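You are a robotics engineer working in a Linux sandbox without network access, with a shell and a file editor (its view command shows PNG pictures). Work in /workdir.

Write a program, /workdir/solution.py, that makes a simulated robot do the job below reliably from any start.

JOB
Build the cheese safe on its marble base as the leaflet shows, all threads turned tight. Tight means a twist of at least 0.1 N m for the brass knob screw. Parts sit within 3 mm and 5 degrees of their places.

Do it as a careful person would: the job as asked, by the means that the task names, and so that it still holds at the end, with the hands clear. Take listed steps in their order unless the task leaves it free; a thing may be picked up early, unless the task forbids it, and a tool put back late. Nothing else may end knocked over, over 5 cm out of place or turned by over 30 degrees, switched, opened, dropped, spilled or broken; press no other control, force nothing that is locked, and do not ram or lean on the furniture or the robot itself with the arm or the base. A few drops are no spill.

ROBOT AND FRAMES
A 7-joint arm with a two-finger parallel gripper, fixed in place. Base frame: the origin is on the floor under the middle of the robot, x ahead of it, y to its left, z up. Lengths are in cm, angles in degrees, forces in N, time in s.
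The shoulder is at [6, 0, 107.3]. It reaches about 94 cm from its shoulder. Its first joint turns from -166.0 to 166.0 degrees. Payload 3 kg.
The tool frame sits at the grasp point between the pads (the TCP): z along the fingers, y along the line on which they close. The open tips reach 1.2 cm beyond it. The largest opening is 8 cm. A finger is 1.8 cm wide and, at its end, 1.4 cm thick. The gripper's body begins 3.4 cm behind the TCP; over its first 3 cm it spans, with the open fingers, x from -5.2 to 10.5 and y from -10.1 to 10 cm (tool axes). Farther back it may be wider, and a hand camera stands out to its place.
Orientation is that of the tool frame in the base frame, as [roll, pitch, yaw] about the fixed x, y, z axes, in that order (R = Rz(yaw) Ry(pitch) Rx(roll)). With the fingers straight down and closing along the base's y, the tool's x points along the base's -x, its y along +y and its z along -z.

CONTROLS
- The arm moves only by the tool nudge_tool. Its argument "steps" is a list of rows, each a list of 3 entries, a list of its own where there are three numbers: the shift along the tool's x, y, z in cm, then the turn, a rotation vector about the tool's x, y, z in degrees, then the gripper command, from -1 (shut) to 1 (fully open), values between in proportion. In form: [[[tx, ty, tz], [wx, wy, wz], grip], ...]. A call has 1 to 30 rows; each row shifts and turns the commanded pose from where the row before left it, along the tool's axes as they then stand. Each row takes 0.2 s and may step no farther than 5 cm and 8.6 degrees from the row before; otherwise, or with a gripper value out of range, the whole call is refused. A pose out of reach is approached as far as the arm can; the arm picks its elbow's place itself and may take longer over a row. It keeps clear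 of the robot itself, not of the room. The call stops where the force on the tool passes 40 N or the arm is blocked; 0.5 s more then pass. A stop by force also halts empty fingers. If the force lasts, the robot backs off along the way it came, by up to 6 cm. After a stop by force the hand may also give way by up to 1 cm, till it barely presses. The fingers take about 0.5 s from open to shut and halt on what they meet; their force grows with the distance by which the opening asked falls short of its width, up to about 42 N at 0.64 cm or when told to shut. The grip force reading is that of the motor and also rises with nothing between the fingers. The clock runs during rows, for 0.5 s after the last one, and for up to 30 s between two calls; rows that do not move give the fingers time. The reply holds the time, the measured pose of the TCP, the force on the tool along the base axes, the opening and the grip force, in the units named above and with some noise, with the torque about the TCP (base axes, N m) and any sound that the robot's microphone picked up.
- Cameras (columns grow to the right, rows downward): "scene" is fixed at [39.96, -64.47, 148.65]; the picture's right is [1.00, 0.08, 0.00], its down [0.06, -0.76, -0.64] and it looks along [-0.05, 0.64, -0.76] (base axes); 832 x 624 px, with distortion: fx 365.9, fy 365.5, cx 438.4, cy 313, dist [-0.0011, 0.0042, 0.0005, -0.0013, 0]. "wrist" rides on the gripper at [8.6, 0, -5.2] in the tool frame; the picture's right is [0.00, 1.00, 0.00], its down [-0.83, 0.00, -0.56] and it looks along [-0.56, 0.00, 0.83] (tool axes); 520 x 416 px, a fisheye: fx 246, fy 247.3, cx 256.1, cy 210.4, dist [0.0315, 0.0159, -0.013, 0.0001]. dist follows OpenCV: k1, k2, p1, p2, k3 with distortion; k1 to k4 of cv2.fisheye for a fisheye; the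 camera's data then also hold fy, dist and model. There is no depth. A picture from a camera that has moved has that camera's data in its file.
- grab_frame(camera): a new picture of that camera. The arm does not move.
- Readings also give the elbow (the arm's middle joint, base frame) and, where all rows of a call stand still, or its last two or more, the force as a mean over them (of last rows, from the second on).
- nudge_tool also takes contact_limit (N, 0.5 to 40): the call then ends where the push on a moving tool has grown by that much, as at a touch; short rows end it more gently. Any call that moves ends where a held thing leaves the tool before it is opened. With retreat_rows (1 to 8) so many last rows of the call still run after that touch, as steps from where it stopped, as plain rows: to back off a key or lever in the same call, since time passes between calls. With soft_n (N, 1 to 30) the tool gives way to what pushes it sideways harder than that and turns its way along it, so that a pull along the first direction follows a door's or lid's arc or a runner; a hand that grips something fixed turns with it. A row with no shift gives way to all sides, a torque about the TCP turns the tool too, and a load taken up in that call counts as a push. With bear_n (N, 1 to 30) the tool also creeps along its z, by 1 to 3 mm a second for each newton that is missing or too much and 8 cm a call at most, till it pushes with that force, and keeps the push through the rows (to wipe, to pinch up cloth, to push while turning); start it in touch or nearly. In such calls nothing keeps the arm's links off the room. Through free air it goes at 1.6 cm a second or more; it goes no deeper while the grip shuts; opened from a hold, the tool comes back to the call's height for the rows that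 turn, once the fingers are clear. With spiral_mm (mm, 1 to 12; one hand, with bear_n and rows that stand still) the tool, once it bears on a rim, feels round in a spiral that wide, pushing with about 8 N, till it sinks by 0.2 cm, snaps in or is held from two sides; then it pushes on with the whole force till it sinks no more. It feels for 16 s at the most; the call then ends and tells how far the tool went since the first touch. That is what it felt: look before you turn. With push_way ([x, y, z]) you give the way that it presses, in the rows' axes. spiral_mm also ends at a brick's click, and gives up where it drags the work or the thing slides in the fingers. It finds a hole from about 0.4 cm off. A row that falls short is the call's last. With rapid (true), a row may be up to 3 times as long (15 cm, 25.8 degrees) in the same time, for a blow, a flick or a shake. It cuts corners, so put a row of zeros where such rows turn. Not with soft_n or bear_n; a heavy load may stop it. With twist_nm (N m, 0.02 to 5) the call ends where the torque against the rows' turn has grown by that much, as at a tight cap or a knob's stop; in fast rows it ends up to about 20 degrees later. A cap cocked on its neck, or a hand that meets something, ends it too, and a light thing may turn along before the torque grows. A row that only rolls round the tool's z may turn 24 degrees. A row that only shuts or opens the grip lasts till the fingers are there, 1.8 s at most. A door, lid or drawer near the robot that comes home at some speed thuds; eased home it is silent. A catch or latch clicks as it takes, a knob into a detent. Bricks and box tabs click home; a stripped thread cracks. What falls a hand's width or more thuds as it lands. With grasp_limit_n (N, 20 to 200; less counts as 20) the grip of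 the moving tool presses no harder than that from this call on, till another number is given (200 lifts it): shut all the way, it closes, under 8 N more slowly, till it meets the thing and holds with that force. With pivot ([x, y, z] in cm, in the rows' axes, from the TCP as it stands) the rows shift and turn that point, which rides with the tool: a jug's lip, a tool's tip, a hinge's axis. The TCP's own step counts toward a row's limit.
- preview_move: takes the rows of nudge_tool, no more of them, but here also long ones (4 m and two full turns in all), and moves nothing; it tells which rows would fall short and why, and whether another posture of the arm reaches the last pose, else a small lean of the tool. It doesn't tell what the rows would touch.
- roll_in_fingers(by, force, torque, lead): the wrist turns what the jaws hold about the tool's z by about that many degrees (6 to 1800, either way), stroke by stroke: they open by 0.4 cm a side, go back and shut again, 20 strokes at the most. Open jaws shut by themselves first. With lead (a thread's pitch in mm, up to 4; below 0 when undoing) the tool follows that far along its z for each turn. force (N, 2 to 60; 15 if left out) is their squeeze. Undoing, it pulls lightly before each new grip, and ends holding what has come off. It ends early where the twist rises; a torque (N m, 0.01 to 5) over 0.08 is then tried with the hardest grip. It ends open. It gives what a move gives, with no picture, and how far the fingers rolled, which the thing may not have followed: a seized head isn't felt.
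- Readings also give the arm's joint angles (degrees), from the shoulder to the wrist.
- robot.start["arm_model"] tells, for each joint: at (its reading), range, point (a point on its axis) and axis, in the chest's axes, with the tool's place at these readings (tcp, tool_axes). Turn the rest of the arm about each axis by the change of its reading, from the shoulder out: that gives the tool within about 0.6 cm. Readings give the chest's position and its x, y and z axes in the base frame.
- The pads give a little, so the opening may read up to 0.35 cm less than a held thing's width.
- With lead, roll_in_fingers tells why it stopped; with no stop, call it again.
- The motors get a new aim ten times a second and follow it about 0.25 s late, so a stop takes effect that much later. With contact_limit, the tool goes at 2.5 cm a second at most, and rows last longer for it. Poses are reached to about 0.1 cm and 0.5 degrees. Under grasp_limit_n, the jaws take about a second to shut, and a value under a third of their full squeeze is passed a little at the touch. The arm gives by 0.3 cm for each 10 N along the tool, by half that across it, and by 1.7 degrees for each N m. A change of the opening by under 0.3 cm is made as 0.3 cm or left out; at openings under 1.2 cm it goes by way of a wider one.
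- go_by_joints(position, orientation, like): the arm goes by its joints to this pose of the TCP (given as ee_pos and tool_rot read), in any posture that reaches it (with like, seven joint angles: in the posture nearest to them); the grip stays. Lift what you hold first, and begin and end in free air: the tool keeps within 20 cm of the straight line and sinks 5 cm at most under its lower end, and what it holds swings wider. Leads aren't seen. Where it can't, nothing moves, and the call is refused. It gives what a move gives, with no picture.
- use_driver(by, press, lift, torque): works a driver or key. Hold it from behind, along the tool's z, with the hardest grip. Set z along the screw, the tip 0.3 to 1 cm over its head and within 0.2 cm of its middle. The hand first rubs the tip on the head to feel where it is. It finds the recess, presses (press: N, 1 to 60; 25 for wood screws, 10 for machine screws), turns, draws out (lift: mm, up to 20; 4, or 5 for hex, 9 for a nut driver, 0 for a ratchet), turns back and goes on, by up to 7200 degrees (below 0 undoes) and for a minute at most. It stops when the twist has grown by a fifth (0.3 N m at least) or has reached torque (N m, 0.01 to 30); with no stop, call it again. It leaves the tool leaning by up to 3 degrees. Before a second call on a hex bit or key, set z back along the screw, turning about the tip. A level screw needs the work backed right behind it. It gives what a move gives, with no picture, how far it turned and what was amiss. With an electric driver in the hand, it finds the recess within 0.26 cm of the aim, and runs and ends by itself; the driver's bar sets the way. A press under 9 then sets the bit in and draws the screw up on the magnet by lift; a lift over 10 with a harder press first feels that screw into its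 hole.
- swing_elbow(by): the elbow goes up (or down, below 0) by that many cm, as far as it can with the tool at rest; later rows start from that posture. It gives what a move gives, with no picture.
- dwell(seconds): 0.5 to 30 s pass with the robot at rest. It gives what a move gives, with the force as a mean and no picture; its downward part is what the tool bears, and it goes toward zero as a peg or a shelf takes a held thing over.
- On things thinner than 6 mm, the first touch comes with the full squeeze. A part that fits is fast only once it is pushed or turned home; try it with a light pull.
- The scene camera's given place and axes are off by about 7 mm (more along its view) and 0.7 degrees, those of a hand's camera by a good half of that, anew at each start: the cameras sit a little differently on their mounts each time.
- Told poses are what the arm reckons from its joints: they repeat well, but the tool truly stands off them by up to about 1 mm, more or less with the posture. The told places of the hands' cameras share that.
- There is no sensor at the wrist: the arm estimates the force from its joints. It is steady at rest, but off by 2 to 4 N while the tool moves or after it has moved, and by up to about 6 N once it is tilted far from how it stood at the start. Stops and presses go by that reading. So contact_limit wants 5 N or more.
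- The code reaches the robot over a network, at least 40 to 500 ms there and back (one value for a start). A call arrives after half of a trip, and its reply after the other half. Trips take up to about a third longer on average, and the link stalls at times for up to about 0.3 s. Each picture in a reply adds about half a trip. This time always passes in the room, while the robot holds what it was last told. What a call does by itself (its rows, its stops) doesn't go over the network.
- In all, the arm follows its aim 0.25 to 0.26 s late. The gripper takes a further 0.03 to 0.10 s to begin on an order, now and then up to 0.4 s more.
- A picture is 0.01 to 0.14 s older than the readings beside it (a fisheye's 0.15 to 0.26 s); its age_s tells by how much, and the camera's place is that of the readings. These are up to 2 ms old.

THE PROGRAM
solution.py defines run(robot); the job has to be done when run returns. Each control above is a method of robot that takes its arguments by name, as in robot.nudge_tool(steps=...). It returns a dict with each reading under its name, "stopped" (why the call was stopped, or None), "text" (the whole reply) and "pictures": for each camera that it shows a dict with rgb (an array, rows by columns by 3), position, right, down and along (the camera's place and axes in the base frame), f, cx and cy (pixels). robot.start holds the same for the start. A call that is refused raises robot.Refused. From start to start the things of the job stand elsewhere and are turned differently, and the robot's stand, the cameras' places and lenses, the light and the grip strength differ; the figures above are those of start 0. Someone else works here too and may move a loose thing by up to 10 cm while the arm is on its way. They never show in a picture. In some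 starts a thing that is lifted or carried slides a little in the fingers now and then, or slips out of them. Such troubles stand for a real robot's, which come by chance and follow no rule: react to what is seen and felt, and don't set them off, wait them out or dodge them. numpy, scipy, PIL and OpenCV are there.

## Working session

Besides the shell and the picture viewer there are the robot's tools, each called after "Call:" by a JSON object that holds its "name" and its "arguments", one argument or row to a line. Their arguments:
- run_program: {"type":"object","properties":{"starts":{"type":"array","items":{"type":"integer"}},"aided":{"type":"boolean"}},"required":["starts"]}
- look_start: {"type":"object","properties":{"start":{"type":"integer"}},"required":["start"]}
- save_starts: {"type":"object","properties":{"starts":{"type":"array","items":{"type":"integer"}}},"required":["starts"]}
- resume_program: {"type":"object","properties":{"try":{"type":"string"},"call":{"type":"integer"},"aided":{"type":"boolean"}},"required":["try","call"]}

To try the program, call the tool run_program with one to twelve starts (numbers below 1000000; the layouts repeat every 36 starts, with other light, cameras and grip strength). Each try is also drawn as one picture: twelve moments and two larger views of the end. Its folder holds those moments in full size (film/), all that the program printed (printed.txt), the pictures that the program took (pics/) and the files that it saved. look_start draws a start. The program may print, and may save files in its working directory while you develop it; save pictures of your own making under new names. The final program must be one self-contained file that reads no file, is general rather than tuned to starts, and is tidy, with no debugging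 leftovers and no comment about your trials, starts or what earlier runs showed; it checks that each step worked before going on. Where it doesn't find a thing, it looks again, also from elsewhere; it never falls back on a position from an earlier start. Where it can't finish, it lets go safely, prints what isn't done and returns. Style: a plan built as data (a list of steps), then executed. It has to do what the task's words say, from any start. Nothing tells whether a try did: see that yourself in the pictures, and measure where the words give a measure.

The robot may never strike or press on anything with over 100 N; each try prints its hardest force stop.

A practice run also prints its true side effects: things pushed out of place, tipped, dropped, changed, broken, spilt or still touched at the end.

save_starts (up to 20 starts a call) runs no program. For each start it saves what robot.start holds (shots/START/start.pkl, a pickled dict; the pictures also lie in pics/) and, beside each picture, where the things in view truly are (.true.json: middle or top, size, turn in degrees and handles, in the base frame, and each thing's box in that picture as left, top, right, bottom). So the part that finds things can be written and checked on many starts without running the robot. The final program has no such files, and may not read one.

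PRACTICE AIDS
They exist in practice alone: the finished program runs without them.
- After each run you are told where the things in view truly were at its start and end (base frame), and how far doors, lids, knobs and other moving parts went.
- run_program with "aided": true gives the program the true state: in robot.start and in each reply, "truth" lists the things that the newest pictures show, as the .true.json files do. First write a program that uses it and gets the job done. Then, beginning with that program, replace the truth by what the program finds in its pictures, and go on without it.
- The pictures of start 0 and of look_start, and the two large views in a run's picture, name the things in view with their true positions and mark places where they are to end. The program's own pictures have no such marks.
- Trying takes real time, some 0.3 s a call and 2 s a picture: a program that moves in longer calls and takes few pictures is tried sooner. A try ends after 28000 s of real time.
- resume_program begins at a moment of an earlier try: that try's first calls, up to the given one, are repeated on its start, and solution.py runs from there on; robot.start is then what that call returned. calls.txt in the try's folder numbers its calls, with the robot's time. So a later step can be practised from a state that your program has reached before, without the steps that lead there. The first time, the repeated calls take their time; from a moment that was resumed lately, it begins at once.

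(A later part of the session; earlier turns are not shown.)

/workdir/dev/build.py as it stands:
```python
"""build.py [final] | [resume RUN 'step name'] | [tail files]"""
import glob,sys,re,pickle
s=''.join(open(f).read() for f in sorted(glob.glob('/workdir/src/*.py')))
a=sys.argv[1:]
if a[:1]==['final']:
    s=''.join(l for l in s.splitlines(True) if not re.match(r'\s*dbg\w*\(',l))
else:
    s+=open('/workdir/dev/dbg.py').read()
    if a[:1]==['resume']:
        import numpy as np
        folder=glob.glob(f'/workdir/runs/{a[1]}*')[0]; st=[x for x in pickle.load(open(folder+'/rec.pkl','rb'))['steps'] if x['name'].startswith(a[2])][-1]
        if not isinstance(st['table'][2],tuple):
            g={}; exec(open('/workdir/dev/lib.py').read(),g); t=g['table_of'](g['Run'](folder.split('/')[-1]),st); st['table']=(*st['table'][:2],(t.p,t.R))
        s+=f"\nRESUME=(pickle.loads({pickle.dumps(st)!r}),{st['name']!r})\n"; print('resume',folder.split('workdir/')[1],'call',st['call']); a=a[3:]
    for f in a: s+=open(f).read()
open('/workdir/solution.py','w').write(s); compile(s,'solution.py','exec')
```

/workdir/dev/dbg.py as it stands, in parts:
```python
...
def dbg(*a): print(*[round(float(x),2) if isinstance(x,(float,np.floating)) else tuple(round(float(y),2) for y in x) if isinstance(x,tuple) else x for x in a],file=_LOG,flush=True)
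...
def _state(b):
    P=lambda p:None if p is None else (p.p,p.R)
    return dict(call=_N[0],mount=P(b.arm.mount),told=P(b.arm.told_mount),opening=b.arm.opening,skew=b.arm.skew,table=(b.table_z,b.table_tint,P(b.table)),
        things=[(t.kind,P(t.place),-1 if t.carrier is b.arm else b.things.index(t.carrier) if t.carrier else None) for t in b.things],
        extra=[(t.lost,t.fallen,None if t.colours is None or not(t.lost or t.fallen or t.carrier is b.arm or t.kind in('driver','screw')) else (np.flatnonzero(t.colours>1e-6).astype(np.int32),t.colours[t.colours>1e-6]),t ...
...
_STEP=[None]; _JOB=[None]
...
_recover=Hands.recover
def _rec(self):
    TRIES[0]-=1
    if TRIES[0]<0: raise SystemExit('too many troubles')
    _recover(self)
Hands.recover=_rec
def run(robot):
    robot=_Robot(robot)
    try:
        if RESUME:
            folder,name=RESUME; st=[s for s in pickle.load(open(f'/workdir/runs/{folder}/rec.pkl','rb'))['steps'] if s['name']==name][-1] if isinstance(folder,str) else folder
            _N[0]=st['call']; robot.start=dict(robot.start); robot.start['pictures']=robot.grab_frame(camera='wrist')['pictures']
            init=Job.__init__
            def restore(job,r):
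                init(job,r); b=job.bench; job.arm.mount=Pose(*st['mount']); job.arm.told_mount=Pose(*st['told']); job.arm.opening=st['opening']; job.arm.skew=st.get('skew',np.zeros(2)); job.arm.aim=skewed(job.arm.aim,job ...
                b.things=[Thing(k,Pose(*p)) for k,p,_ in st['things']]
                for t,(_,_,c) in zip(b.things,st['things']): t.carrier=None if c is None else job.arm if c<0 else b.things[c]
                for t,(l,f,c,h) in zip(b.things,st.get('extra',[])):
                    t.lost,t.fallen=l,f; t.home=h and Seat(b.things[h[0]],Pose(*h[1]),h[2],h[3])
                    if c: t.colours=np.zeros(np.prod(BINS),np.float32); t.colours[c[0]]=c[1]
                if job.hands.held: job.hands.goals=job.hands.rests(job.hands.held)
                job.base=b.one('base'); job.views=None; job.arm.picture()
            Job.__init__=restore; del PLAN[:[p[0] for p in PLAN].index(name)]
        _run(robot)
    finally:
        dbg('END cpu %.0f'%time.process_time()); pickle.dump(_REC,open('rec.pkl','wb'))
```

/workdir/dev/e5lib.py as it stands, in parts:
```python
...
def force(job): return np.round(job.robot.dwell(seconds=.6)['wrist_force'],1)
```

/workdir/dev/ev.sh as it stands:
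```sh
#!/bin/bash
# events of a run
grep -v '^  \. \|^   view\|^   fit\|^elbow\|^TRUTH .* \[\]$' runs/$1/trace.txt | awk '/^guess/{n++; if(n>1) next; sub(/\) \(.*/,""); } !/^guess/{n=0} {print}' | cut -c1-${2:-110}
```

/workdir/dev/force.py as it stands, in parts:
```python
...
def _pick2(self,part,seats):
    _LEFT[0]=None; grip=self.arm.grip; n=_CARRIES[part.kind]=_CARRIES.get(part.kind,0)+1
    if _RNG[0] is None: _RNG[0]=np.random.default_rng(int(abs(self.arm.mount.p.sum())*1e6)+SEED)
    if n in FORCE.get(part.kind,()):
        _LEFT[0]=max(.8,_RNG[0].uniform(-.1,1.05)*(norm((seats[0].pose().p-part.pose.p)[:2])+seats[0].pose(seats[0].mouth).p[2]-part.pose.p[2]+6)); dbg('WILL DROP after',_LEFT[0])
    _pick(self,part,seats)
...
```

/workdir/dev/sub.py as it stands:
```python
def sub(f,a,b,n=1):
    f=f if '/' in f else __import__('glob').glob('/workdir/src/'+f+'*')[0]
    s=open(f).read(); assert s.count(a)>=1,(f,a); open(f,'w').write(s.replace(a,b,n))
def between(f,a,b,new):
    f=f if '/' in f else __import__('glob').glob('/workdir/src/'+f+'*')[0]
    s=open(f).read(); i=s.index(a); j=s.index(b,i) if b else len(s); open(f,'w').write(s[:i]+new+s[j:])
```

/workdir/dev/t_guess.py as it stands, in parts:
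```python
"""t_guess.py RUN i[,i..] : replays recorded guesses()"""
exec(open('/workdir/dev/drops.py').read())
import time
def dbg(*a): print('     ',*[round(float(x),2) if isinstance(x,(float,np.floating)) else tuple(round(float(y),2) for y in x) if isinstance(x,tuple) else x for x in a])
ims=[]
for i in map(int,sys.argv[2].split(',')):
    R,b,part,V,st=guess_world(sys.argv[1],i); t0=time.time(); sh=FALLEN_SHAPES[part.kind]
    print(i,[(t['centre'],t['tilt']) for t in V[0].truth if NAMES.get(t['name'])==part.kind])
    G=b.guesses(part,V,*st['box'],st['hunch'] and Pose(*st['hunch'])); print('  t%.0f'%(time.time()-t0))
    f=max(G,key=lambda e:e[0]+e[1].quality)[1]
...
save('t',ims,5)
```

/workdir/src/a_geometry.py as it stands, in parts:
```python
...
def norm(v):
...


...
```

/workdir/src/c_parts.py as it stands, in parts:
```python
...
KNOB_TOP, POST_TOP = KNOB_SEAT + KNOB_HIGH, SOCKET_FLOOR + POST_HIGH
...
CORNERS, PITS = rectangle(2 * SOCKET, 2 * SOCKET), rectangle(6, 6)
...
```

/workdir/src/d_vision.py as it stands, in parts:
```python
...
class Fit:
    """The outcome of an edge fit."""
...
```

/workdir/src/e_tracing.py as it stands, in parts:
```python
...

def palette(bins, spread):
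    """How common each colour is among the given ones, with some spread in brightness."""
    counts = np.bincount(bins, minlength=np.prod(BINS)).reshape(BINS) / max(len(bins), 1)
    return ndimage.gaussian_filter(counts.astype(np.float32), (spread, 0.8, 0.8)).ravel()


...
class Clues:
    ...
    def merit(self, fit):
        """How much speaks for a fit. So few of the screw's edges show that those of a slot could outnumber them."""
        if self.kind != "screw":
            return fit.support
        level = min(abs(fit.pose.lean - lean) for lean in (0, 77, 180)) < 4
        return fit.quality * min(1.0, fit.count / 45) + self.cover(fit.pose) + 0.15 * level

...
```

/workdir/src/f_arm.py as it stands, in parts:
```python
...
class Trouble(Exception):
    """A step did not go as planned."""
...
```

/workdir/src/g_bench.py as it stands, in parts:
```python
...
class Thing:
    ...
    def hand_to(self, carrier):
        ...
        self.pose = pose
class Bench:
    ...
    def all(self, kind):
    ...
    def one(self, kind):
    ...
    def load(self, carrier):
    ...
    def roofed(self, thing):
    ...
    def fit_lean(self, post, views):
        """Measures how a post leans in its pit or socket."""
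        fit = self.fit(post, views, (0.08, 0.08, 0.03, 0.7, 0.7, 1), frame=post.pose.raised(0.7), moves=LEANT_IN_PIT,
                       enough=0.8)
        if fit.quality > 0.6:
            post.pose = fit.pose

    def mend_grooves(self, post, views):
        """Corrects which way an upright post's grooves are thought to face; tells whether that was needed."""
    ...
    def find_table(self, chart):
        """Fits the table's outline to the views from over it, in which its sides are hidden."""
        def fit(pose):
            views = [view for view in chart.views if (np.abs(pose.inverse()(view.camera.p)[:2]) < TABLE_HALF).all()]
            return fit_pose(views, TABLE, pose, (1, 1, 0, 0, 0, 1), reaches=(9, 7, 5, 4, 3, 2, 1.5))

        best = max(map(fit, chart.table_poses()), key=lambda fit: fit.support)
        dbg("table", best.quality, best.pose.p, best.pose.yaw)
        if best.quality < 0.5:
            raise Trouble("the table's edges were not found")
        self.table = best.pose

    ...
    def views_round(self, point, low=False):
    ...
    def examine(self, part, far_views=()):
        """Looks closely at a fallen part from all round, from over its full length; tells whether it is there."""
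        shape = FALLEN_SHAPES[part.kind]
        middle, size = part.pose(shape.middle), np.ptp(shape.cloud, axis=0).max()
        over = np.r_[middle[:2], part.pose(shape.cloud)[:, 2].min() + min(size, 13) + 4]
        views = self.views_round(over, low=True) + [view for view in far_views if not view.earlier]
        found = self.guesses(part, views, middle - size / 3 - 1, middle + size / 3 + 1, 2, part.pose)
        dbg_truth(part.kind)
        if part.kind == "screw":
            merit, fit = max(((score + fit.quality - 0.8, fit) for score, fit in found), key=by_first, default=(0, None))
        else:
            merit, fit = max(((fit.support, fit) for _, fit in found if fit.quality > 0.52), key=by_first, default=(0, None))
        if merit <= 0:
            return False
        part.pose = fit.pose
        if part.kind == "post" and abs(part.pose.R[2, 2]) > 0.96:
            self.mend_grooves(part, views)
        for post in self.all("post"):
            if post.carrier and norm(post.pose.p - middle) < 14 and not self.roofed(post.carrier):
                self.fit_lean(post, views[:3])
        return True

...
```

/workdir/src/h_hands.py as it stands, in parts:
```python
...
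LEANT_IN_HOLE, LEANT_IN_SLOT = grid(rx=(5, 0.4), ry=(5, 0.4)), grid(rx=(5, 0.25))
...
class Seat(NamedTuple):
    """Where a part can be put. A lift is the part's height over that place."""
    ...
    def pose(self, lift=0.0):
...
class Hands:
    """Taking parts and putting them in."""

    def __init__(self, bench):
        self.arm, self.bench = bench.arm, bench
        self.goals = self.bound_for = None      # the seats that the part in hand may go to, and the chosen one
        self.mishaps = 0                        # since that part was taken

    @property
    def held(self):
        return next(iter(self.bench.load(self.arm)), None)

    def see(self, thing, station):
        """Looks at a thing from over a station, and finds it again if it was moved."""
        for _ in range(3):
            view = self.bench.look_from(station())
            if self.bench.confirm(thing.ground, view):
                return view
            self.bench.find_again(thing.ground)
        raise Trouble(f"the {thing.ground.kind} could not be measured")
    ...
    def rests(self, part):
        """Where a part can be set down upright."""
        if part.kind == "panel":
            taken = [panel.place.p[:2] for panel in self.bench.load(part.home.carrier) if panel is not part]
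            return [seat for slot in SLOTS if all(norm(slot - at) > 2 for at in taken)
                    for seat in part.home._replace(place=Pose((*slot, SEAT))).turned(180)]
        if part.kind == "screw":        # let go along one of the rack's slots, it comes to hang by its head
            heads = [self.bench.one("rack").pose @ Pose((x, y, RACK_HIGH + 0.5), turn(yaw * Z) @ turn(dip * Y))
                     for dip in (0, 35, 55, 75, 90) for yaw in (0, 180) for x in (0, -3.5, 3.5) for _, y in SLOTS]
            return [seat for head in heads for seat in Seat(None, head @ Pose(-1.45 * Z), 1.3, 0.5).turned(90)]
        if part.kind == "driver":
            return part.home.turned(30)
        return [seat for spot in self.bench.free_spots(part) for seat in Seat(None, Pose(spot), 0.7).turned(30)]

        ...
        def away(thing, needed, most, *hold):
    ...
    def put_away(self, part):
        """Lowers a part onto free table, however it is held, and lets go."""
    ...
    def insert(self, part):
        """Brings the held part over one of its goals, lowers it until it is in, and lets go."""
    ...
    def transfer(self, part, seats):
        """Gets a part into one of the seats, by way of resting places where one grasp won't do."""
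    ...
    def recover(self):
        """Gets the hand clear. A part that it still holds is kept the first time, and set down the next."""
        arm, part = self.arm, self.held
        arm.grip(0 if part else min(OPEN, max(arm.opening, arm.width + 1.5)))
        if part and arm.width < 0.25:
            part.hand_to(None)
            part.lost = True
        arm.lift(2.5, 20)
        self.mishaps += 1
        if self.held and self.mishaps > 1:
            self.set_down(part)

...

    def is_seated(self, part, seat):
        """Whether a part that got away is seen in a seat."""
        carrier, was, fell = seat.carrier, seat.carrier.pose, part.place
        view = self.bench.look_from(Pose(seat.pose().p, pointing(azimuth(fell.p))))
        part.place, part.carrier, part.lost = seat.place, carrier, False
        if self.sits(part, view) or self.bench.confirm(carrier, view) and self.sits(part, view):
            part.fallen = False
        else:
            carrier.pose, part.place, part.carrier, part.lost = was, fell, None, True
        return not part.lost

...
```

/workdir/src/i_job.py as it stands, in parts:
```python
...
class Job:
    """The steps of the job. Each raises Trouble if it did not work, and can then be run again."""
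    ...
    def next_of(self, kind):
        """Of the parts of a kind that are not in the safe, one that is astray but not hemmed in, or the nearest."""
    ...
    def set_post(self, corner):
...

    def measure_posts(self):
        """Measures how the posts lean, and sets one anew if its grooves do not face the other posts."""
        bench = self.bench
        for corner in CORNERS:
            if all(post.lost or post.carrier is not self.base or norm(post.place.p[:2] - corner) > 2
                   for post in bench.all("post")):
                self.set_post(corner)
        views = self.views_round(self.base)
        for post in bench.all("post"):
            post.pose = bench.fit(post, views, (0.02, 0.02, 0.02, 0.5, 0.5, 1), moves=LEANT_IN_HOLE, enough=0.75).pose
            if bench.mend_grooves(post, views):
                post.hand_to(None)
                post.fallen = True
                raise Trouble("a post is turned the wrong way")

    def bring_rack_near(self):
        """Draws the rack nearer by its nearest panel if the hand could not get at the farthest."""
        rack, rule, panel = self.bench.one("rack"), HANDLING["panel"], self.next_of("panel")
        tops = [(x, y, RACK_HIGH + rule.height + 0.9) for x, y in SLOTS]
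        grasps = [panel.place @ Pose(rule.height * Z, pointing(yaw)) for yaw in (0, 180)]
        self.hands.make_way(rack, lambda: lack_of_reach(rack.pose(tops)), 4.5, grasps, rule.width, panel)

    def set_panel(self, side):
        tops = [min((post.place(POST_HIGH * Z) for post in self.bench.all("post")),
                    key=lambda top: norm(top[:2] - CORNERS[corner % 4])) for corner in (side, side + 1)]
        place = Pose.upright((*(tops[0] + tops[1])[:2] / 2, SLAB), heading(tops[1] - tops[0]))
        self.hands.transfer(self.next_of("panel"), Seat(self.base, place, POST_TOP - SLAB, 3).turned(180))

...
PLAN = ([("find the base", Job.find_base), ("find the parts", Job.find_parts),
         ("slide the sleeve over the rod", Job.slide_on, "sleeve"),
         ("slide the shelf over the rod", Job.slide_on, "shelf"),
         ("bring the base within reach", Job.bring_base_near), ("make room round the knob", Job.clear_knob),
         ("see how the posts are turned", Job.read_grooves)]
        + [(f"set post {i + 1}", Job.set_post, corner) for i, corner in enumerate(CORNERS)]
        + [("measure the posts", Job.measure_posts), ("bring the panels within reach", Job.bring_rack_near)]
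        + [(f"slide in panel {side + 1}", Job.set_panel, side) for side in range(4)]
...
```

```bash
cd /workdir && awk '/TROUBLE slide in panel 4/{n++} n>=2' runs/057_start31/trace.txt | grep -v "^   view" | cut -c1-190 | head -30; awk '/STEP slide in panel 4/{f=1} f' runs/057_start31/trace.txt | grep "held panel" | cut -c1-150 | awk 'NR%4==1' | head -12
```

```text
TROUBLE slide in panel 4 the panel does not go in
  . 461 1057.9 [54.82, 48.21, 96.53] [179.4, 34.4, -47.2] [0.26, -1.37, -1.56]  0.53 
  . 462 1060.2 [54.83, 48.18, 98.99] [179.4, 34.4, -47.2] [-0.04, -1.43, -1.18]  0.53 
  . 463 1066.2 [68.31, 31.31, 88.69] [179.5, 34.7, -52.1] [-0.14, -1.31, 0.15]  0.53 
   fit 287  rack [121] q0.99 n73 [-0.06 -0.06 -0.01  0.    0.   -0.11] | [63.77 27.31 74.03] 128.15 T [-0.03  0.01  0.03] -180 tilt 0
   fit 288 held panel [121] q0.13 n30 [ 1.42 -1.81  0.67 -7.81 -6.12 -0.06] | [69.85 29.28 80.08] -53.4 T [ 0.01  0.07 -0.16] 179 tilt 27
  . 465 1068.4 [68.29, 31.23, 88.81] [179.5, 34.7, -52.1] [0.09, 0.58, 0.82]  0.53 
  . 466 1070.5 [68.3, 31.28, 86.51] [179.8, 34.6, -52.0] [0.8, -0.6, 2.3]  0.53 stopped in row 5: the force on the tool changed by as much as was asked; the commanded pos
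TROUBLE slide in panel 4 the arm was stopped (stopped in row 5: the force on the tool changed by as much as was asked; the commanded pose now lies on the row's line, as far along as the tool
  . 467 1071.8 [68.29, 31.27, 86.51] [179.6, 34.6, -52.0] [0.99, -0.75, 1.56]  0.53 
  . 468 1074.2 [68.34, 31.23, 88.96] [179.5, 34.7, -52.1] [-0.17, -1.03, -1.01]  0.53 
  . 469 1076.0 [68.34, 31.23, 88.97] [179.5, 34.7, -52.1] [-0.05, -1.14, -0.99]  0.53 
   fit 289  rack [122] q0.99 n72 [ 0.02 -0.   -0.03  0.    0.   -0.04] | [63.79 27.3  74.01] 128.11 T [-0.01  0.    0.01] -180 tilt 0
   fit 290 held panel [122] q0.00 n57 [-0.01  0.02 -0.01  0.2   0.15  0.  ] | [68.45 31.02 79.69] -53.31 T [-0.95  1.24 -0.79] 179 tilt 27
  . 471 1078.1 [68.33, 31.22, 88.87] [179.5, 34.7, -52.1] [-0.84, -1.13, 0.2]  0.53 
  . 472 1080.3 [68.37, 31.25, 86.5] [179.6, 34.6, -52.0] [-0.8, -2.0, 1.9]  0.53 stopped in row 6: the force on the tool changed by as much as was asked; the commanded pos
TROUBLE slide in panel 4 the arm was stopped (stopped in row 6: the force on the tool changed by as much as was asked; the commanded pose now lies on the row's line, as far along as the tool
  . 473 1081.5 [68.37, 31.24, 86.5] [179.6, 34.7, -52.1] [-0.83, -1.99, 1.99]  0.53 
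  . 474 1083.9 [68.36, 31.25, 89.0] [179.5, 34.7, -52.1] [-0.57, -1.12, -0.21]  0.53 
  . 475 1085.8 [68.35, 31.25, 88.99] [179.5, 34.7, -52.1] [-0.49, -1.14, -0.28]  0.53 
   fit 291  rack [123] q0.99 n71 [-0.04 -0.01 -0.01  0.    0.    0.03] | [63.75 27.29 74.03] 128.14 T [-0.05 -0.01  0.03] -180 tilt 0
   fit 292 held panel [123] q0.13 n30 [ 1.42 -1.8   0.67 -7.8  -6.13 -0.04] | [69.89 29.23 80.38] -53.37 T [-0.06  0.01 -0.16] 179 tilt 27
  . 477 1087.8 [68.27, 31.21, 88.95] [179.5, 34.7, -52.1] [0.16, -1.46, 0.52]  0.53 
  . 478 1090.0 [68.38, 31.28, 86.51] [179.6, 34.6, -52.1] [-1.0, -2.4, 0.6]  0.53 stopped in row 6: the force on the tool changed by as much as was asked; the commanded pos
TROUBLE slide in panel 4 the arm was stopped (stopped in row 6: the force on the tool changed by as much as was asked; the commanded pose now lies on the row's line, as far along as the tool
  . 479 1091.3 [68.38, 31.27, 86.51] [179.6, 34.7, -52.1] [-0.95, -2.4, 0.62]  0.53 
  . 480 1093.7 [68.38, 31.27, 88.94] [179.5, 34.7, -52.1] [-0.78, -1.29, 0.82]  0.53 
  . 481 1095.6 [68.29, 31.24, 88.89] [179.5, 34.7, -52.1] [-1.46, -1.08, 0.45]  0.53 
   fit 293  rack [124] q0.99 n72 [ 0.04 -0.01 -0.02  0.    0.   -0.23] | [63.78 27.28 74.02] 127.91 T [-0.02 -0.02  0.02] 180 tilt 0
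   fit 294 held panel [124] q0.13 n31 [ 1.41 -1.8   0.67 -7.81 -6.14 -0.01] | [69.83 29.22 80.28] -53.37 T [-0.02  0.01 -0.16] 178 tilt 27
   fit 228 held panel [91] q0.92 n77 [-0.05  0.01 -0.02  0.08  0.2  -0.15] | [55.02 47.86 89.93] -47.36 T [-0.06 -0.02  0.08] 180 tilt 0
   fit 235 held panel [95] q0.95 n77 [ 0.01 -0.   -0.    0.01 -0.05 -0.01] | [55.19 47.92 87.22] -47.08 T [0.01 0.01 0.07] 180 tilt 1
   fit 243 held panel [99] q0.89 n75 [ 0.11 -0.12  0.01 -0.5  -0.5   0.04] | [55.51 47.74 87.31] -46.69 T [0.01 0.05 0.06] -180 tilt 2
   fit 251 held panel [103] q0.92 n75 [-0.01  0.    0.01  0.    0.02  0.01] | [55.35 47.98 87.32] -46.94 T [-0.05  0.    0.07] -180 tilt 0
   fit 259 held panel [107] q0.92 n73 [ 0.01 -0.02  0.03 -0.23 -0.18  0.02] | [55.17 47.75 87.46] -47.18 T [-0.02  0.07  0.11] 180 tilt 0
   fit 267 held panel [111] q0.93 n73 [ 0.19 -0.19  0.01 -1.32 -1.31  0.01] | [55.28 47.6  87.35] -46.57 T [-0.06  0.02  0.1 ] 179 tilt 2
   fit 275 held panel [115] q0.97 n71 [ 0.14 -0.14 -0.03 -0.58 -0.55  0.01] | [55.04 47.68 87.35] -46.86 T [ 0.   -0.04  0.1 ] -180 tilt 1
   fit 283 held panel [119] q0.57 n35 [ 1.31 -1.37  0.49 -7.46 -7.02  0.19] | [56.12 46.64 87.85] -47.3 T [ 0.23 -0.22  0.23] 180 tilt 13
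   fit 292 held panel [123] q0.13 n30 [ 1.42 -1.8   0.67 -7.8  -6.13 -0.04] | [69.89 29.23 80.38] -53.37 T [-0.06  0.01 -0.16] 179 tilt 27
```

```bash
cd /workdir && python3 - <<'E'
import sys; sys.path.insert(0,'dev')
from sub import *
sub('d','''    @property
    def support(self):
        """How many more points agree than chance would give."""
        return (self.quality - 0.45) * self.count''','''    def support(self, chance=0.45):
        """How many more points agree than chance would give."""
        return (self.quality - chance) * self.count''')
sub('g','key=lambda fit: fit.support)','key=Fit.support)')
sub('e_t','''            return fit.support
''','''            return fit.support(chance_for(self.kind))
''')
sub('e_t','''def palette(bins''','''def chance_for(kind):
    """The share of a part's edges that may agree by chance. Those of a panel count only where they are green."""
    return 0.3 if kind == "panel" else 0.45


def palette(bins''')
between('g','''        if part.kind == "screw":
            merit, fit = max(''','''        if merit <= 0:''','''        merits = [(score + fit.quality - 0.8 if part.kind == "screw" else fit.support(chance_for(part.kind) + 0.07), fit)
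                  for score, fit in found]
        merit, fit = max(merits, key=by_first, default=(0, None))
''')
sub('g','''        for post in self.all("post"):
            if post.carrier and norm(post.pose.p - middle) < 14 and not self.roofed(post.carrier):
                self.fit_lean(post, views[:3])''','''        for post in self.load(self.one("stand")):
            if norm(post.pose.p - middle) < 14:
                self.fit_lean(post, views[:3])''')
sub('g','"""Measures how a post leans in its pit or socket."""','"""Measures how a post leans in its pit."""')
sub('h','''        """Gets the hand clear. A part that it still holds is kept the first time, and set down the next."""''',
'''        """Gets the hand clear. A part that it still holds is kept at first, then set down, at last just put away."""''')
between('h','''        self.mishaps += 1
''','''    def is_seated''','''        self.mishaps, self.troubled = self.mishaps + 1, True
        if self.held and self.mishaps == 2:
            self.goals = self.rests(part)
            self.insert(part)
        elif self.held and self.mishaps > 2:
            self.put_away(part)
            part.lost = True

''')
sub('h','''        self.mishaps = 0                        # since that part was taken
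''','''        self.mishaps = 0                        # since that part was taken
        self.troubled = False                   # there was one since the posts were measured
''')
between('i','''    def measure_posts(self):''','''    def bring_rack_near''','''    def measure_leans(self):
        """Measures how the posts lean in their sockets, and returns the views."""
        bench, views = self.bench, self.views_round(self.base)
        for post in bench.all("post"):
            post.pose = bench.fit(post, views, (0.02, 0.02, 0.02, 0.5, 0.5, 1), moves=LEANT_IN_HOLE, enough=0.75).pose
        self.hands.troubled = False
        return views

    def check_posts(self):
        """Measures the posts, and sets one anew if its grooves do not face the other posts."""
        bench = self.bench
        for corner in CORNERS:
            if all(post.lost or post.carrier is not self.base or norm(post.place.p[:2] - corner) > 2
                   for post in bench.all("post")):
                self.set_post(corner)
        views = self.measure_leans()
        for post in bench.all("post"):
            if bench.mend_grooves(post, views):
                post.hand_to(None)
                post.fallen = True
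                raise Trouble("a post is turned the wrong way")

''')
sub('i','("measure the posts", Job.measure_posts)','("check the posts", Job.check_posts)')
sub('i','''    def set_panel(self, side):
        tops''','''    def set_panel(self, side):
        panel = self.next_of("panel")
        if self.hands.troubled and panel.carrier is self.bench.one("rack") and not panel.lost:
            self.measure_leans()
        tops''')
sub('i','''self.hands.transfer(self.next_of("panel"), Seat(self.base, place, POST_TOP''','''self.hands.transfer(panel, Seat(self.base, place, POST_TOP''')
E
grep -n "set_down\|\.support" src/*.py dev/t_*.py | head; cat dev/sub.py; sed -n '/def recover/,/def is_seated/p' src/h_hands.py
```

```text
src/e_tracing.py:174:            return fit.support(chance_for(self.kind))
src/g_bench.py:251:        best = max(map(fit, chart.table_poses()), key=Fit.support)
src/g_bench.py:348:        merits = [(score + fit.quality - 0.8 if part.kind == "screw" else fit.support(chance_for(part.kind) + 0.07), fit)
def sub(f,a,b,n=1):
    f=f if '/' in f else __import__('glob').glob('/workdir/src/'+f+'*')[0]
    s=open(f).read(); assert s.count(a)>=1,(f,a); open(f,'w').write(s.replace(a,b,n))
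def between(f,a,b,new):
    f=f if '/' in f else __import__('glob').glob('/workdir/src/'+f+'*')[0]
    s=open(f).read(); i=s.index(a); j=s.index(b,i) if b else len(s); open(f,'w').write(s[:i]+new+s[j:])
    def recover(self):
        """Gets the hand clear. A part that it still holds is kept at first, then set down, at last just put away."""
        arm, part = self.arm, self.held
        arm.grip(0 if part else min(OPEN, max(arm.opening, arm.width + 1.5)))
        if part and arm.width < 0.25:
            part.hand_to(None)
            part.lost = True
        arm.lift(2.5, 20)
        self.mishaps, self.troubled = self.mishaps + 1, True
        if self.held and self.mishaps == 2:
            self.goals = self.rests(part)
            self.insert(part)
        elif self.held and self.mishaps > 2:
            self.put_away(part)
            part.lost = True

    def is_seated(self, part, seat):
```

```bash
cd /workdir && python3 - <<'E'
import sys; sys.path.insert(0,'dev')
from sub import *
sub('h','''        if self.held and self.mishaps == 2:
            self.goals = self.rests(part)
            self.insert(part)
        elif self.held and self.mishaps > 2:
            self.put_away(part)
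            part.lost = True
''','''        if self.held and self.mishaps > 3:
            self.put_away(part)
            part.lost = True
        elif self.held and self.mishaps > 1:
            self.goals = self.rests(part)
            self.insert(part)
''')
sub('dev/dbg.py','''    _recover(self)
''','''    _recover(self); _REC['steps'].append(dict(_state(self.bench),name=_STEP[0]+'#%d'%len(_REC['steps']))); dbg('SNAP',_REC['steps'][-1]['name'],'call',_N[0])
''')
sub('dev/dbg.py','''del PLAN[:[p[0] for p in PLAN].index(name)]''','''del PLAN[:[p[0] for p in PLAN].index(name.split('#')[0])]''')
sub('dev/build.py','''if x['name'].startswith(a[2])][-1]''','''if x['name'].startswith(a[2]) and ('#' in x['name'])==('#' in a[2])][-1]''')
sub('dev/force.py','''dbg('WILL DROP after',_LEFT[0])''','''_LEFT[0]=AFTER.get(part.kind,_LEFT[0]); dbg('WILL DROP after',_LEFT[0])''')
sub('dev/force.py','''SEED=0''','''SEED=0; AFTER={}''')
E
bash dev/ev.sh 057_start24 130 | grep -A12 "STEP put on the roof"; bash dev/ev.sh 057_start27 130 | grep -A8 "STEP put on the knob"
echo "FORCE={'roof':[1]}; AFTER={'roof':XX}; TRIES[0]=5" > dev/e11.py
```

```text
STEP put on the roof call 889 cpu 871
WILL DROP after 34.29
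grasp roof yaw 170.0 tilt 20.0 (1.0, 20.0, 0.0) [0.   0.   2.76] to base 0.0
width roof 4.3
FORCED DROP roof [49.22 56.11 93.07]
TROUBLE put on the roof it slipped out of the fingers (forced)
find again base
find base []
find base []
TROUBLE put on the roof the base was not found again
find again base
find base []
find base []
STEP put on the knob call 332 cpu 59
WILL DROP after 18.65
grasp knob yaw 50.0 tilt 10.0 (1.0, 10.0, 0.0) [0.  0.  1.6] to base 0.0
width knob 3.26
FORCED DROP knob [30.31 29.34 90.36]
TROUBLE put on the knob it slipped out of the fingers (forced)
TRACE knob [30.31 29.34 74.31]
TRUTH knob [([11.9, 10.9, 6.2], 133.0, 90)]
guess knob (0.35, 0.22) 362 [43.86  7.6  75.72] 101.65 (0.16, 0.16, 0.19, 0.22, 0.18
```

```bash
cd /workdir && cat > dev/f2.py <<'E'

CAP[0]=1300; TRIES[0]=12; FORCE={}
_run0=run
def run(robot):
    rng=np.random.default_rng(int(abs(sum(robot.start['pictures']['wrist']['position']))*1e4)+SEED)
    for k in rng.choice(['post','panel','sleeve','shelf'],1,p=[.4,.4,.1,.1]).tolist()+rng.choice(['roof','knob','driver','screw'],2,replace=False,p=[.35,.3,.25,.1]).tolist():
        FORCE[k]=[int(rng.integers(1,5)) if k in('post','panel') else 1]
    dbg('FORCE',FORCE); _run0(robot)
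E
python3 dev/build.py dev/force.py dev/f2.py && python3 dev/t_guess.py 057_start24 1 2>&1 | cut -c1-140 | tail -4
```

```text
1 [([50.8, 52.5, 81.1], 0), ([66.7, 31.3, 81.5], 0), ([70.0, 33.9, 79.7], 0), ([72.7, 36.9, 79.7], 0)]
      guess panel (0.32, 0.49) 556 [66.7   31.371 81.595] 179.84 (0.19, 0.49, 0.48, 0.48) (90.0, 180.0, 0.0, 180.0)
  t5
```

Call:
{"name": "run_program", "arguments": {
  "starts": [25,28,32,33,34,35],
  "aided": true
}}

```text
start 25: the program ran to its end; ended at 1432 s after 531 calls; force stops 0; side effects: none; picture: runs/058_start25/film.png
truly, at the start (base frame, cm): marble base middle [44.1, 38.4, 82.1], turned -51.0 degrees; beech spacer sleeve middle [30.0, 30.3, 76.1], turned -27.0 degrees; round cheese shelf middle [25.5, 45.5, 75.1], turned -44.0 degrees; grooved post middle [7.5, 54.2, 80.8], turned -42.0 degrees; grooved post middle [12.0, 50.2, 80.8], turned -42.0 degrees; grooved post middle [16.0, 54.6, 80.8], turned -42.0 degrees; grooved post middle [11.5, 58.6, 80.8], turned -42.0 degrees; gauze panel middle [59.7, 22.3, 79.7], turned -35.0 degrees; gauze panel middle [62.0, 25.6, 79.7], turned -35.0 degrees; gauze panel middle [64.3, 28.9, 79.7], turned -35.0 degrees; gauze panel middle [66.6, 32.2, 79.7], turned -35.0 degrees; green safe roof middle [33.6, 63.6, 75.4], turned -139.0 degrees; white china knob middle [55.4, 12.7, 75.0], turned -91.0 degrees; brass knob screw middle [64.2, 5.8, 78.0], turned -41.0 degrees; post holder middle [11.8, 54.4, 75.1], turned -42.0 degrees
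truly, at the end (base frame, cm): marble base middle [44.1, 38.4, 82.1], turned -51.0 degrees; beech spacer sleeve middle [44.1, 38.3, 78.3], turned -16.0 degrees; round cheese shelf middle [44.1, 38.4, 81.5], turned -64.0 degrees; grooved post middle [34.3, 39.4, 80.8], turned -51.0 degrees; grooved post middle [43.2, 28.5, 80.8], turned 39.0 degrees; grooved post middle [54.0, 37.4, 80.8], turned 129.0 degrees; gauze panel middle [39.7, 43.8, 81.1], turned 39.0 degrees; gauze panel middle [38.8, 33.9, 81.1], turned 129.0 degrees; gauze panel middle [48.6, 32.9, 81.1], turned 39.0 degrees; gauze panel middle [49.6, 42.8, 81.1], turned 129.0 degrees; green safe roof middle [44.2, 38.4, 87.6], turned -141.0 degrees; white china knob middle [44.2, 38.3, 90.0], turned -58.0 degrees; brass knob screw middle [44.1, 38.4, 90.5], turned -6.0 degrees; cross screwdriver middle [68.2, 10.0, 84.8], turned -154.0 degrees; screwdriver holder middle [66.2, 8.0, 76.2], turned -41.0 degrees; panel holder middle [63.1, 27.2, 75.3], turned -35.0 degrees
set post 4: it slipped out of the fingers (forced)
put on the knob: it slipped out of the fingers (forced)
tighten the screw: it slipped out of the fingers (forced)
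The cheese safe is built.

start 28: the program ran to its end; ended at 1853 s after 720 calls; force stops 0; side effects: none; picture: runs/058_start28/film.png
truly, at the start (base frame, cm): marble base middle [45.3, 44.2, 82.1], turned -44.0 degrees; beech spacer sleeve middle [33.7, 27.3, 76.1], turned 94.0 degrees; round cheese shelf middle [25.3, 49.3, 75.1], turned -151.0 degrees; grooved post middle [8.7, 61.8, 80.8], turned -20.0 degrees; grooved post middle [14.3, 59.7, 80.8], turned -20.0 degrees; grooved post middle [16.4, 65.3, 80.8], turned -20.0 degrees; grooved post middle [10.7, 67.4, 80.8], turned -20.0 degrees; gauze panel middle [58.8, 29.6, 79.7], turned -48.0 degrees; gauze panel middle [61.7, 32.3, 79.7], turned -48.0 degrees; gauze panel middle [64.7, 35.0, 79.7], turned -48.0 degrees; gauze panel middle [67.6, 37.7, 79.7], turned -48.0 degrees; green safe roof middle [36.7, 70.3, 75.4], turned 101.0 degrees; white china knob middle [44.4, 21.5, 75.0], turned -4.0 degrees; brass knob screw middle [70.8, 18.2, 78.0], turned -42.0 degrees; panel holder middle [63.2, 33.7, 75.3], turned -48.0 degrees; cross screwdriver middle [74.6, 22.6, 84.8], turned -136.0 degrees
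truly, at the end (base frame, cm): marble base middle [45.3, 44.2, 82.1], turned -44.0 degrees; beech spacer sleeve middle [45.3, 44.2, 78.3], turned 110.0 degrees; round cheese shelf middle [45.2, 44.2, 81.5], turned 172.0 degrees; grooved post middle [35.4, 43.9, 80.8], turned -44.0 degrees; grooved post middle [45.5, 34.3, 80.8], turned 46.0 degrees; grooved post middle [55.2, 44.4, 80.8], turned 136.0 degrees; gauze panel middle [40.2, 49.0, 81.1], turned 46.0 degrees; gauze panel middle [40.4, 39.1, 81.1], turned 136.0 degrees; gauze panel middle [50.3, 39.3, 81.1], turned 46.0 degrees; gauze panel middle [50.1, 49.2, 81.1], turned -44.0 degrees; green safe roof middle [45.3, 44.2, 87.6], turned 46.0 degrees; white china knob middle [45.3, 44.2, 90.0], turned 20.0 degrees; cross screwdriver middle [74.4, 22.2, 84.8], turned -178.0 degrees; screwdriver holder middle [72.7, 20.5, 76.2], turned -41.0 degrees; panel holder middle [63.2, 33.6, 75.3], turned -48.0 degrees; leaflet middle [80.3, 61.4, 87.3], turned -41.0 degrees
slide the shelf over the rod: it slipped out of the fingers
slide in panel 2: it slipped out of the fingers (forced)
slide in panel 4: it slipped out of the fingers
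slide in panel 4: the panel does not go in
put on the knob: it slipped out of the fingers (forced)
run the screw into the knob: it slipped out of the fingers (forced)
The cheese safe is built.

start 32: the program ran to its end; ended at 1430 s after 574 calls; force stops 0; side effects: none; picture: runs/058_start32/film.png
truly, at the start (base frame, cm): marble base middle [39.7, 37.9, 82.1], turned -42.0 degrees; beech spacer sleeve middle [39.8, 18.6, 76.1], turned -61.0 degrees; round cheese shelf middle [18.6, 43.6, 75.1], turned -45.0 degrees; grooved post middle [5.9, 53.5, 80.8], turned -40.0 degrees; grooved post middle [10.4, 49.6, 80.8], turned -40.0 degrees; grooved post middle [14.3, 54.2, 80.8], turned -40.0 degrees; grooved post middle [9.7, 58.1, 80.8], turned -40.0 degrees; gauze panel middle [54.0, 24.3, 79.7], turned -46.0 degrees; gauze panel middle [56.9, 27.1, 79.7], turned -46.0 degrees; gauze panel middle [59.7, 29.9, 79.7], turned -46.0 degrees; gauze panel middle [62.6, 32.7, 79.7], turned -46.0 degrees; green safe roof middle [31.6, 64.8, 75.4], turned 100.0 degrees; white china knob middle [72.4, 31.7, 75.0], turned -133.0 degrees; brass knob screw middle [48.8, 11.0, 78.0], turned -55.0 degrees; cross screwdriver middle [53.5, 14.3, 84.8], turned -149.0 degrees; panel holder middle [58.3, 28.5, 75.3], turned -46.0 degrees
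truly, at the end (base frame, cm): marble base middle [39.7, 37.9, 82.1], turned -42.0 degrees; round cheese shelf middle [39.7, 37.9, 81.5], turned -87.0 degrees; grooved post middle [29.9, 37.4, 80.8], turned -42.0 degrees; grooved post middle [40.2, 28.0, 80.8], turned 48.0 degrees; grooved post middle [49.6, 38.3, 80.8], turned 138.0 degrees; gauze panel middle [34.6, 42.6, 81.1], turned 48.0 degrees; gauze panel middle [35.0, 32.7, 81.1], turned 138.0 degrees; gauze panel middle [44.9, 33.2, 81.1], turned 48.0 degrees; gauze panel middle [44.4, 43.0, 81.1], turned 138.0 degrees; green safe roof middle [39.8, 37.9, 87.6], turned 47.0 degrees; white china knob middle [39.7, 37.9, 90.0], turned -104.0 degrees; brass knob screw middle [52.7, 5.6, 78.9], turned 79.0 degrees; cross screwdriver middle [58.1, 6.5, 84.8], turned -167.0 degrees; screwdriver holder middle [55.7, 5.0, 76.2], turned -55.0 degrees; panel holder middle [58.6, 28.7, 75.3], turned -44.0 degrees
slide in panel 2: it slipped out of the fingers (forced)
put on the knob: it slipped out of the fingers (forced)
run the screw into the knob: it slipped out of the fingers
run the screw into the knob: the fingers missed the screw
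run the screw into the knob: the fingers missed the screw
run the screw into the knob: the fingers missed the screw
run the screw into the knob: the fingers missed the screw
run the screw into the knob: the fingers missed the screw
run the screw into the knob: the fingers missed the screw
run the screw into the knob: the fingers missed the screw
Not done: run the screw into the knob; tighten the screw; put the screwdriver back; push its block back.

start 33: the program ran to its end; ended at 2535 s after 747 calls; force stops 0; side effects: none; picture: runs/058_start33/film.png
truly, at the start (base frame, cm): marble base middle [56.7, 50.8, 82.1], turned -44.0 degrees; beech spacer sleeve middle [54.8, 32.6, 76.1], turned -21.0 degrees; round cheese shelf middle [34.0, 57.8, 75.1], turned -37.0 degrees; grooved post middle [21.4, 69.0, 80.8], turned -35.0 degrees; grooved post middle [26.2, 65.5, 80.8], turned -35.0 degrees; grooved post middle [29.7, 70.4, 80.8], turned -35.0 degrees; grooved post middle [24.8, 73.8, 80.8], turned -35.0 degrees; gauze panel middle [67.0, 29.5, 79.7], turned -41.0 degrees; gauze panel middle [69.6, 32.5, 79.7], turned -41.0 degrees; gauze panel middle [72.2, 35.5, 79.7], turned -41.0 degrees; gauze panel middle [74.8, 38.5, 79.7], turned -41.0 degrees; green safe roof middle [44.3, 78.3, 75.4], turned 65.0 degrees; white china knob middle [58.8, 26.8, 75.0], turned 109.0 degrees; cross screwdriver middle [75.7, 18.6, 84.8], turned -140.0 degrees
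truly, at the end (base frame, cm): marble base middle [56.7, 50.8, 82.1], turned -44.0 degrees; beech spacer sleeve middle [56.8, 50.9, 78.3], turned 85.0 degrees; round cheese shelf middle [56.8, 50.8, 81.5], turned -81.0 degrees; grooved post middle [46.9, 50.6, 80.8], turned -43.0 degrees; grooved post middle [56.5, 60.7, 80.8], turned -134.0 degrees; grooved post middle [57.0, 40.9, 80.8], turned 46.0 degrees; grooved post middle [66.6, 51.1, 80.8], turned 137.0 degrees; gauze panel middle [51.7, 55.7, 81.1], turned 47.0 degrees; gauze panel middle [51.9, 45.8, 81.1], turned -43.0 degrees; gauze panel middle [61.9, 46.0, 81.1], turned 47.0 degrees; gauze panel middle [61.5, 55.9, 81.1], turned -44.0 degrees; green safe roof middle [56.7, 50.9, 87.6], turned -43.0 degrees; white china knob middle [56.8, 50.8, 90.0], turned 124.0 degrees; brass knob screw middle [56.7, 50.8, 90.5], turned -108.0 degrees; cross screwdriver middle [75.2, 18.3, 84.8], turned -115.0 degrees; screwdriver holder middle [73.6, 16.5, 76.2], turned -46.0 degrees
slide the sleeve over the rod: it slipped out of the fingers (forced)
set post 4: it slipped out of the fingers
run the screw into the knob: it slipped out of the fingers
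run the screw into the knob: the fingers missed the screw
run the screw into the knob: the fingers missed the screw
tighten the screw: it slipped out of the fingers (forced)
tighten the screw: it slipped out of the fingers
The cheese safe is built.

start 34: the program ran to its end; ended at 1829 s after 618 calls; force stops 0; side effects: none; picture: runs/058_start34/film.png
truly, at the start (base frame, cm): marble base middle [39.7, 45.3, 82.1], turned -48.0 degrees; beech spacer sleeve middle [49.7, 26.8, 76.1], turned 51.0 degrees; round cheese shelf middle [21.7, 52.5, 75.1], turned -130.0 degrees; grooved post middle [5.1, 63.3, 80.8], turned -37.0 degrees; grooved post middle [9.9, 59.7, 80.8], turned -37.0 degrees; grooved post middle [13.5, 64.6, 80.8], turned -37.0 degrees; grooved post middle [8.6, 68.1, 80.8], turned -37.0 degrees; gauze panel middle [55.9, 32.7, 79.7], turned -41.0 degrees; gauze panel middle [58.5, 35.8, 79.7], turned -41.0 degrees; gauze panel middle [61.1, 38.8, 79.7], turned -41.0 degrees; gauze panel middle [63.7, 41.8, 79.7], turned -41.0 degrees; green safe roof middle [26.0, 73.8, 75.4], turned -54.0 degrees; white china knob middle [32.7, 31.0, 75.0], turned 154.0 degrees; panel holder middle [59.8, 37.3, 75.3], turned -41.0 degrees; post holder middle [9.3, 63.9, 75.1], turned -37.0 degrees
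truly, at the end (base frame, cm): marble base middle [32.2, 53.2, 82.1], turned -53.0 degrees; round cheese shelf middle [32.2, 53.2, 81.5], turned -165.0 degrees; grooved post middle [22.4, 54.6, 80.8], turned -54.0 degrees; grooved post middle [30.8, 43.4, 80.8], turned 36.0 degrees; grooved post middle [42.0, 51.7, 80.8], turned 126.0 degrees; gauze panel middle [28.1, 58.8, 81.1], turned 36.0 degrees; gauze panel middle [26.6, 49.0, 81.1], turned 127.0 degrees; gauze panel middle [36.4, 47.5, 81.1], turned 36.0 degrees; gauze panel middle [37.9, 57.3, 81.1], turned 126.0 degrees; green safe roof middle [32.2, 53.2, 87.6], turned -54.0 degrees; white china knob middle [32.2, 53.2, 90.0], turned 160.0 degrees; brass knob screw middle [49.4, 38.1, 74.4], turned 79.0 degrees; cross screwdriver middle [75.7, 29.6, 84.8], turned -157.0 degrees; panel holder middle [59.8, 37.3, 75.3], turned -41.0 degrees; screwdriver holder middle [73.2, 28.4, 76.2], turned -63.0 degrees
set post 1: it slipped out of the fingers (forced)
put on the roof: it slipped out of the fingers (forced)
run the screw into the knob: it slipped out of the fingers (forced)
run the screw into the knob: the fingers missed the screw
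run the screw into the knob: the screw went astray
run the screw into the knob: the hand cannot get at the screw
run the screw into the knob: the hand cannot get at the screw
run the screw into the knob: the hand cannot get at the screw
run the screw into the knob: the hand cannot get at the screw
run the screw into the knob: the hand cannot get at the screw
Not done: run the screw into the knob; tighten the screw; put the screwdriver back; push its block back.

start 35: the program ran to its end; ended at 2962 s after 919 calls; force stops 0; side effects: none; picture: runs/058_start35/film.png
truly, at the start (base frame, cm): marble base middle [41.3, 55.0, 82.1], turned -33.0 degrees; beech spacer sleeve middle [30.2, 43.4, 76.1], turned 29.0 degrees; round cheese shelf middle [19.0, 50.0, 75.1], turned -48.0 degrees; grooved post middle [3.1, 61.8, 80.8], turned -42.0 degrees; grooved post middle [7.5, 57.8, 80.8], turned -42.0 degrees; grooved post middle [11.6, 62.3, 80.8], turned -42.0 degrees; grooved post middle [7.1, 66.3, 80.8], turned -42.0 degrees; gauze panel middle [54.9, 33.6, 79.7], turned -27.0 degrees; gauze panel middle [56.8, 37.1, 79.7], turned -27.0 degrees; gauze panel middle [58.6, 40.7, 79.7], turned -27.0 degrees; gauze panel middle [60.4, 44.3, 79.7], turned -27.0 degrees; green safe roof middle [22.2, 79.4, 75.4], turned 151.0 degrees; white china knob middle [45.9, 31.4, 75.0], turned 149.0 degrees; brass knob screw middle [66.1, 17.1, 78.0], turned -18.0 degrees; post holder middle [7.3, 62.0, 75.1], turned -42.0 degrees
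truly, at the end (base frame, cm): marble base middle [41.3, 55.0, 82.1], turned -33.0 degrees; grooved post middle [31.6, 52.8, 80.8], turned -33.0 degrees; grooved post middle [39.2, 64.7, 80.8], turned -123.0 degrees; gauze panel middle [35.4, 58.7, 81.1], turned 58.0 degrees; green safe roof middle [41.2, 55.0, 87.6], turned 148.0 degrees; white china knob middle [41.3, 55.0, 90.0], turned -177.0 degrees; brass knob screw middle [41.3, 55.0, 90.5], turned -178.0 degrees; cross screwdriver middle [64.3, -1.8, 75.5], turned -173.0 degrees; screwdriver holder middle [66.8, 19.5, 76.2], turned -18.0 degrees
slide in panel 1: it slipped out of the fingers (forced)
put on the roof: it slipped out of the fingers (forced)
tighten the screw: it slipped out of the fingers (forced)
tighten the screw: the block could not be measured
tighten the screw: the block could not be measured
tighten the screw: the block could not be measured
tighten the screw: the block could not be measured
tighten the screw: the block could not be measured
tighten the screw: the block could not be measured
tighten the screw: the block could not be measured
Not done: tighten the screw; put the screwdriver back; push its block back.
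```

```bash
cd /workdir; ls runs | tail -6; bash dev/ev.sh 058_start32 140 | awk '/STEP run the screw/{f=1} f' | head -44
```

```text
058_start25
058_start28
058_start32
058_start33
058_start34
058_start35
STEP run the screw into the knob call 430 cpu 126
WILL DROP after 17.8
grasp screw yaw -50.0 tilt 10.0 (0.38, 10.0, 0.0) [0.   0.   2.76] to base 0.0
width screw 0.9
TROUBLE run the screw into the knob it slipped out of the fingers
SNAP run the screw into the knob#23 call 466
screw colour 0.23
grasp screw yaw -50.0 tilt 10.0 (0.38, 10.0, 0.0) [0.   0.   2.76] to base 0.0
width screw 0.0
TROUBLE run the screw into the knob the fingers missed the screw
SNAP run the screw into the knob#24 call 485
grasp screw yaw -50.0 tilt 10.0 (0.38, 10.0, 0.0) [0.   0.   2.76] to base 0.0
width screw 0.0
TROUBLE run the screw into the knob the fingers missed the screw
SNAP run the screw into the knob#25 call 500
grasp screw yaw -50.0 tilt 10.0 (0.38, 10.0, 0.0) [0.   0.   2.76] to base 0.0
width screw 0.0
TROUBLE run the screw into the knob the fingers missed the screw
SNAP run the screw into the knob#26 call 515
grasp screw yaw -50.0 tilt 10.0 (0.38, 10.0, 0.0) [0.   0.   2.76] to base 0.0
width screw 0.0
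TROUBLE run the screw into the knob the fingers missed the screw
SNAP run the screw into the knob#27 call 530
grasp screw yaw -50.0 tilt 10.0 (0.38, 10.0, 0.0) [0.   0.   2.76] to base 0.0
width screw 0.0
TROUBLE run the screw into the knob the fingers missed the screw
SNAP run the screw into the knob#28 call 545
grasp screw yaw -50.0 tilt 10.0 (0.38, 10.0, 0.0) [0.   0.   2.76] to base 0.0
width screw 0.0
TROUBLE run the screw into the knob the fingers missed the screw
SNAP run the screw into the knob#29 call 560
grasp screw yaw -50.0 tilt 10.0 (0.38, 10.0, 0.0) [0.   0.   2.76] to base 0.0
width screw 0.0
TROUBLE run the screw into the knob the fingers missed the screw
STEP take the hand away call 573 cpu 140
END cpu 140
```

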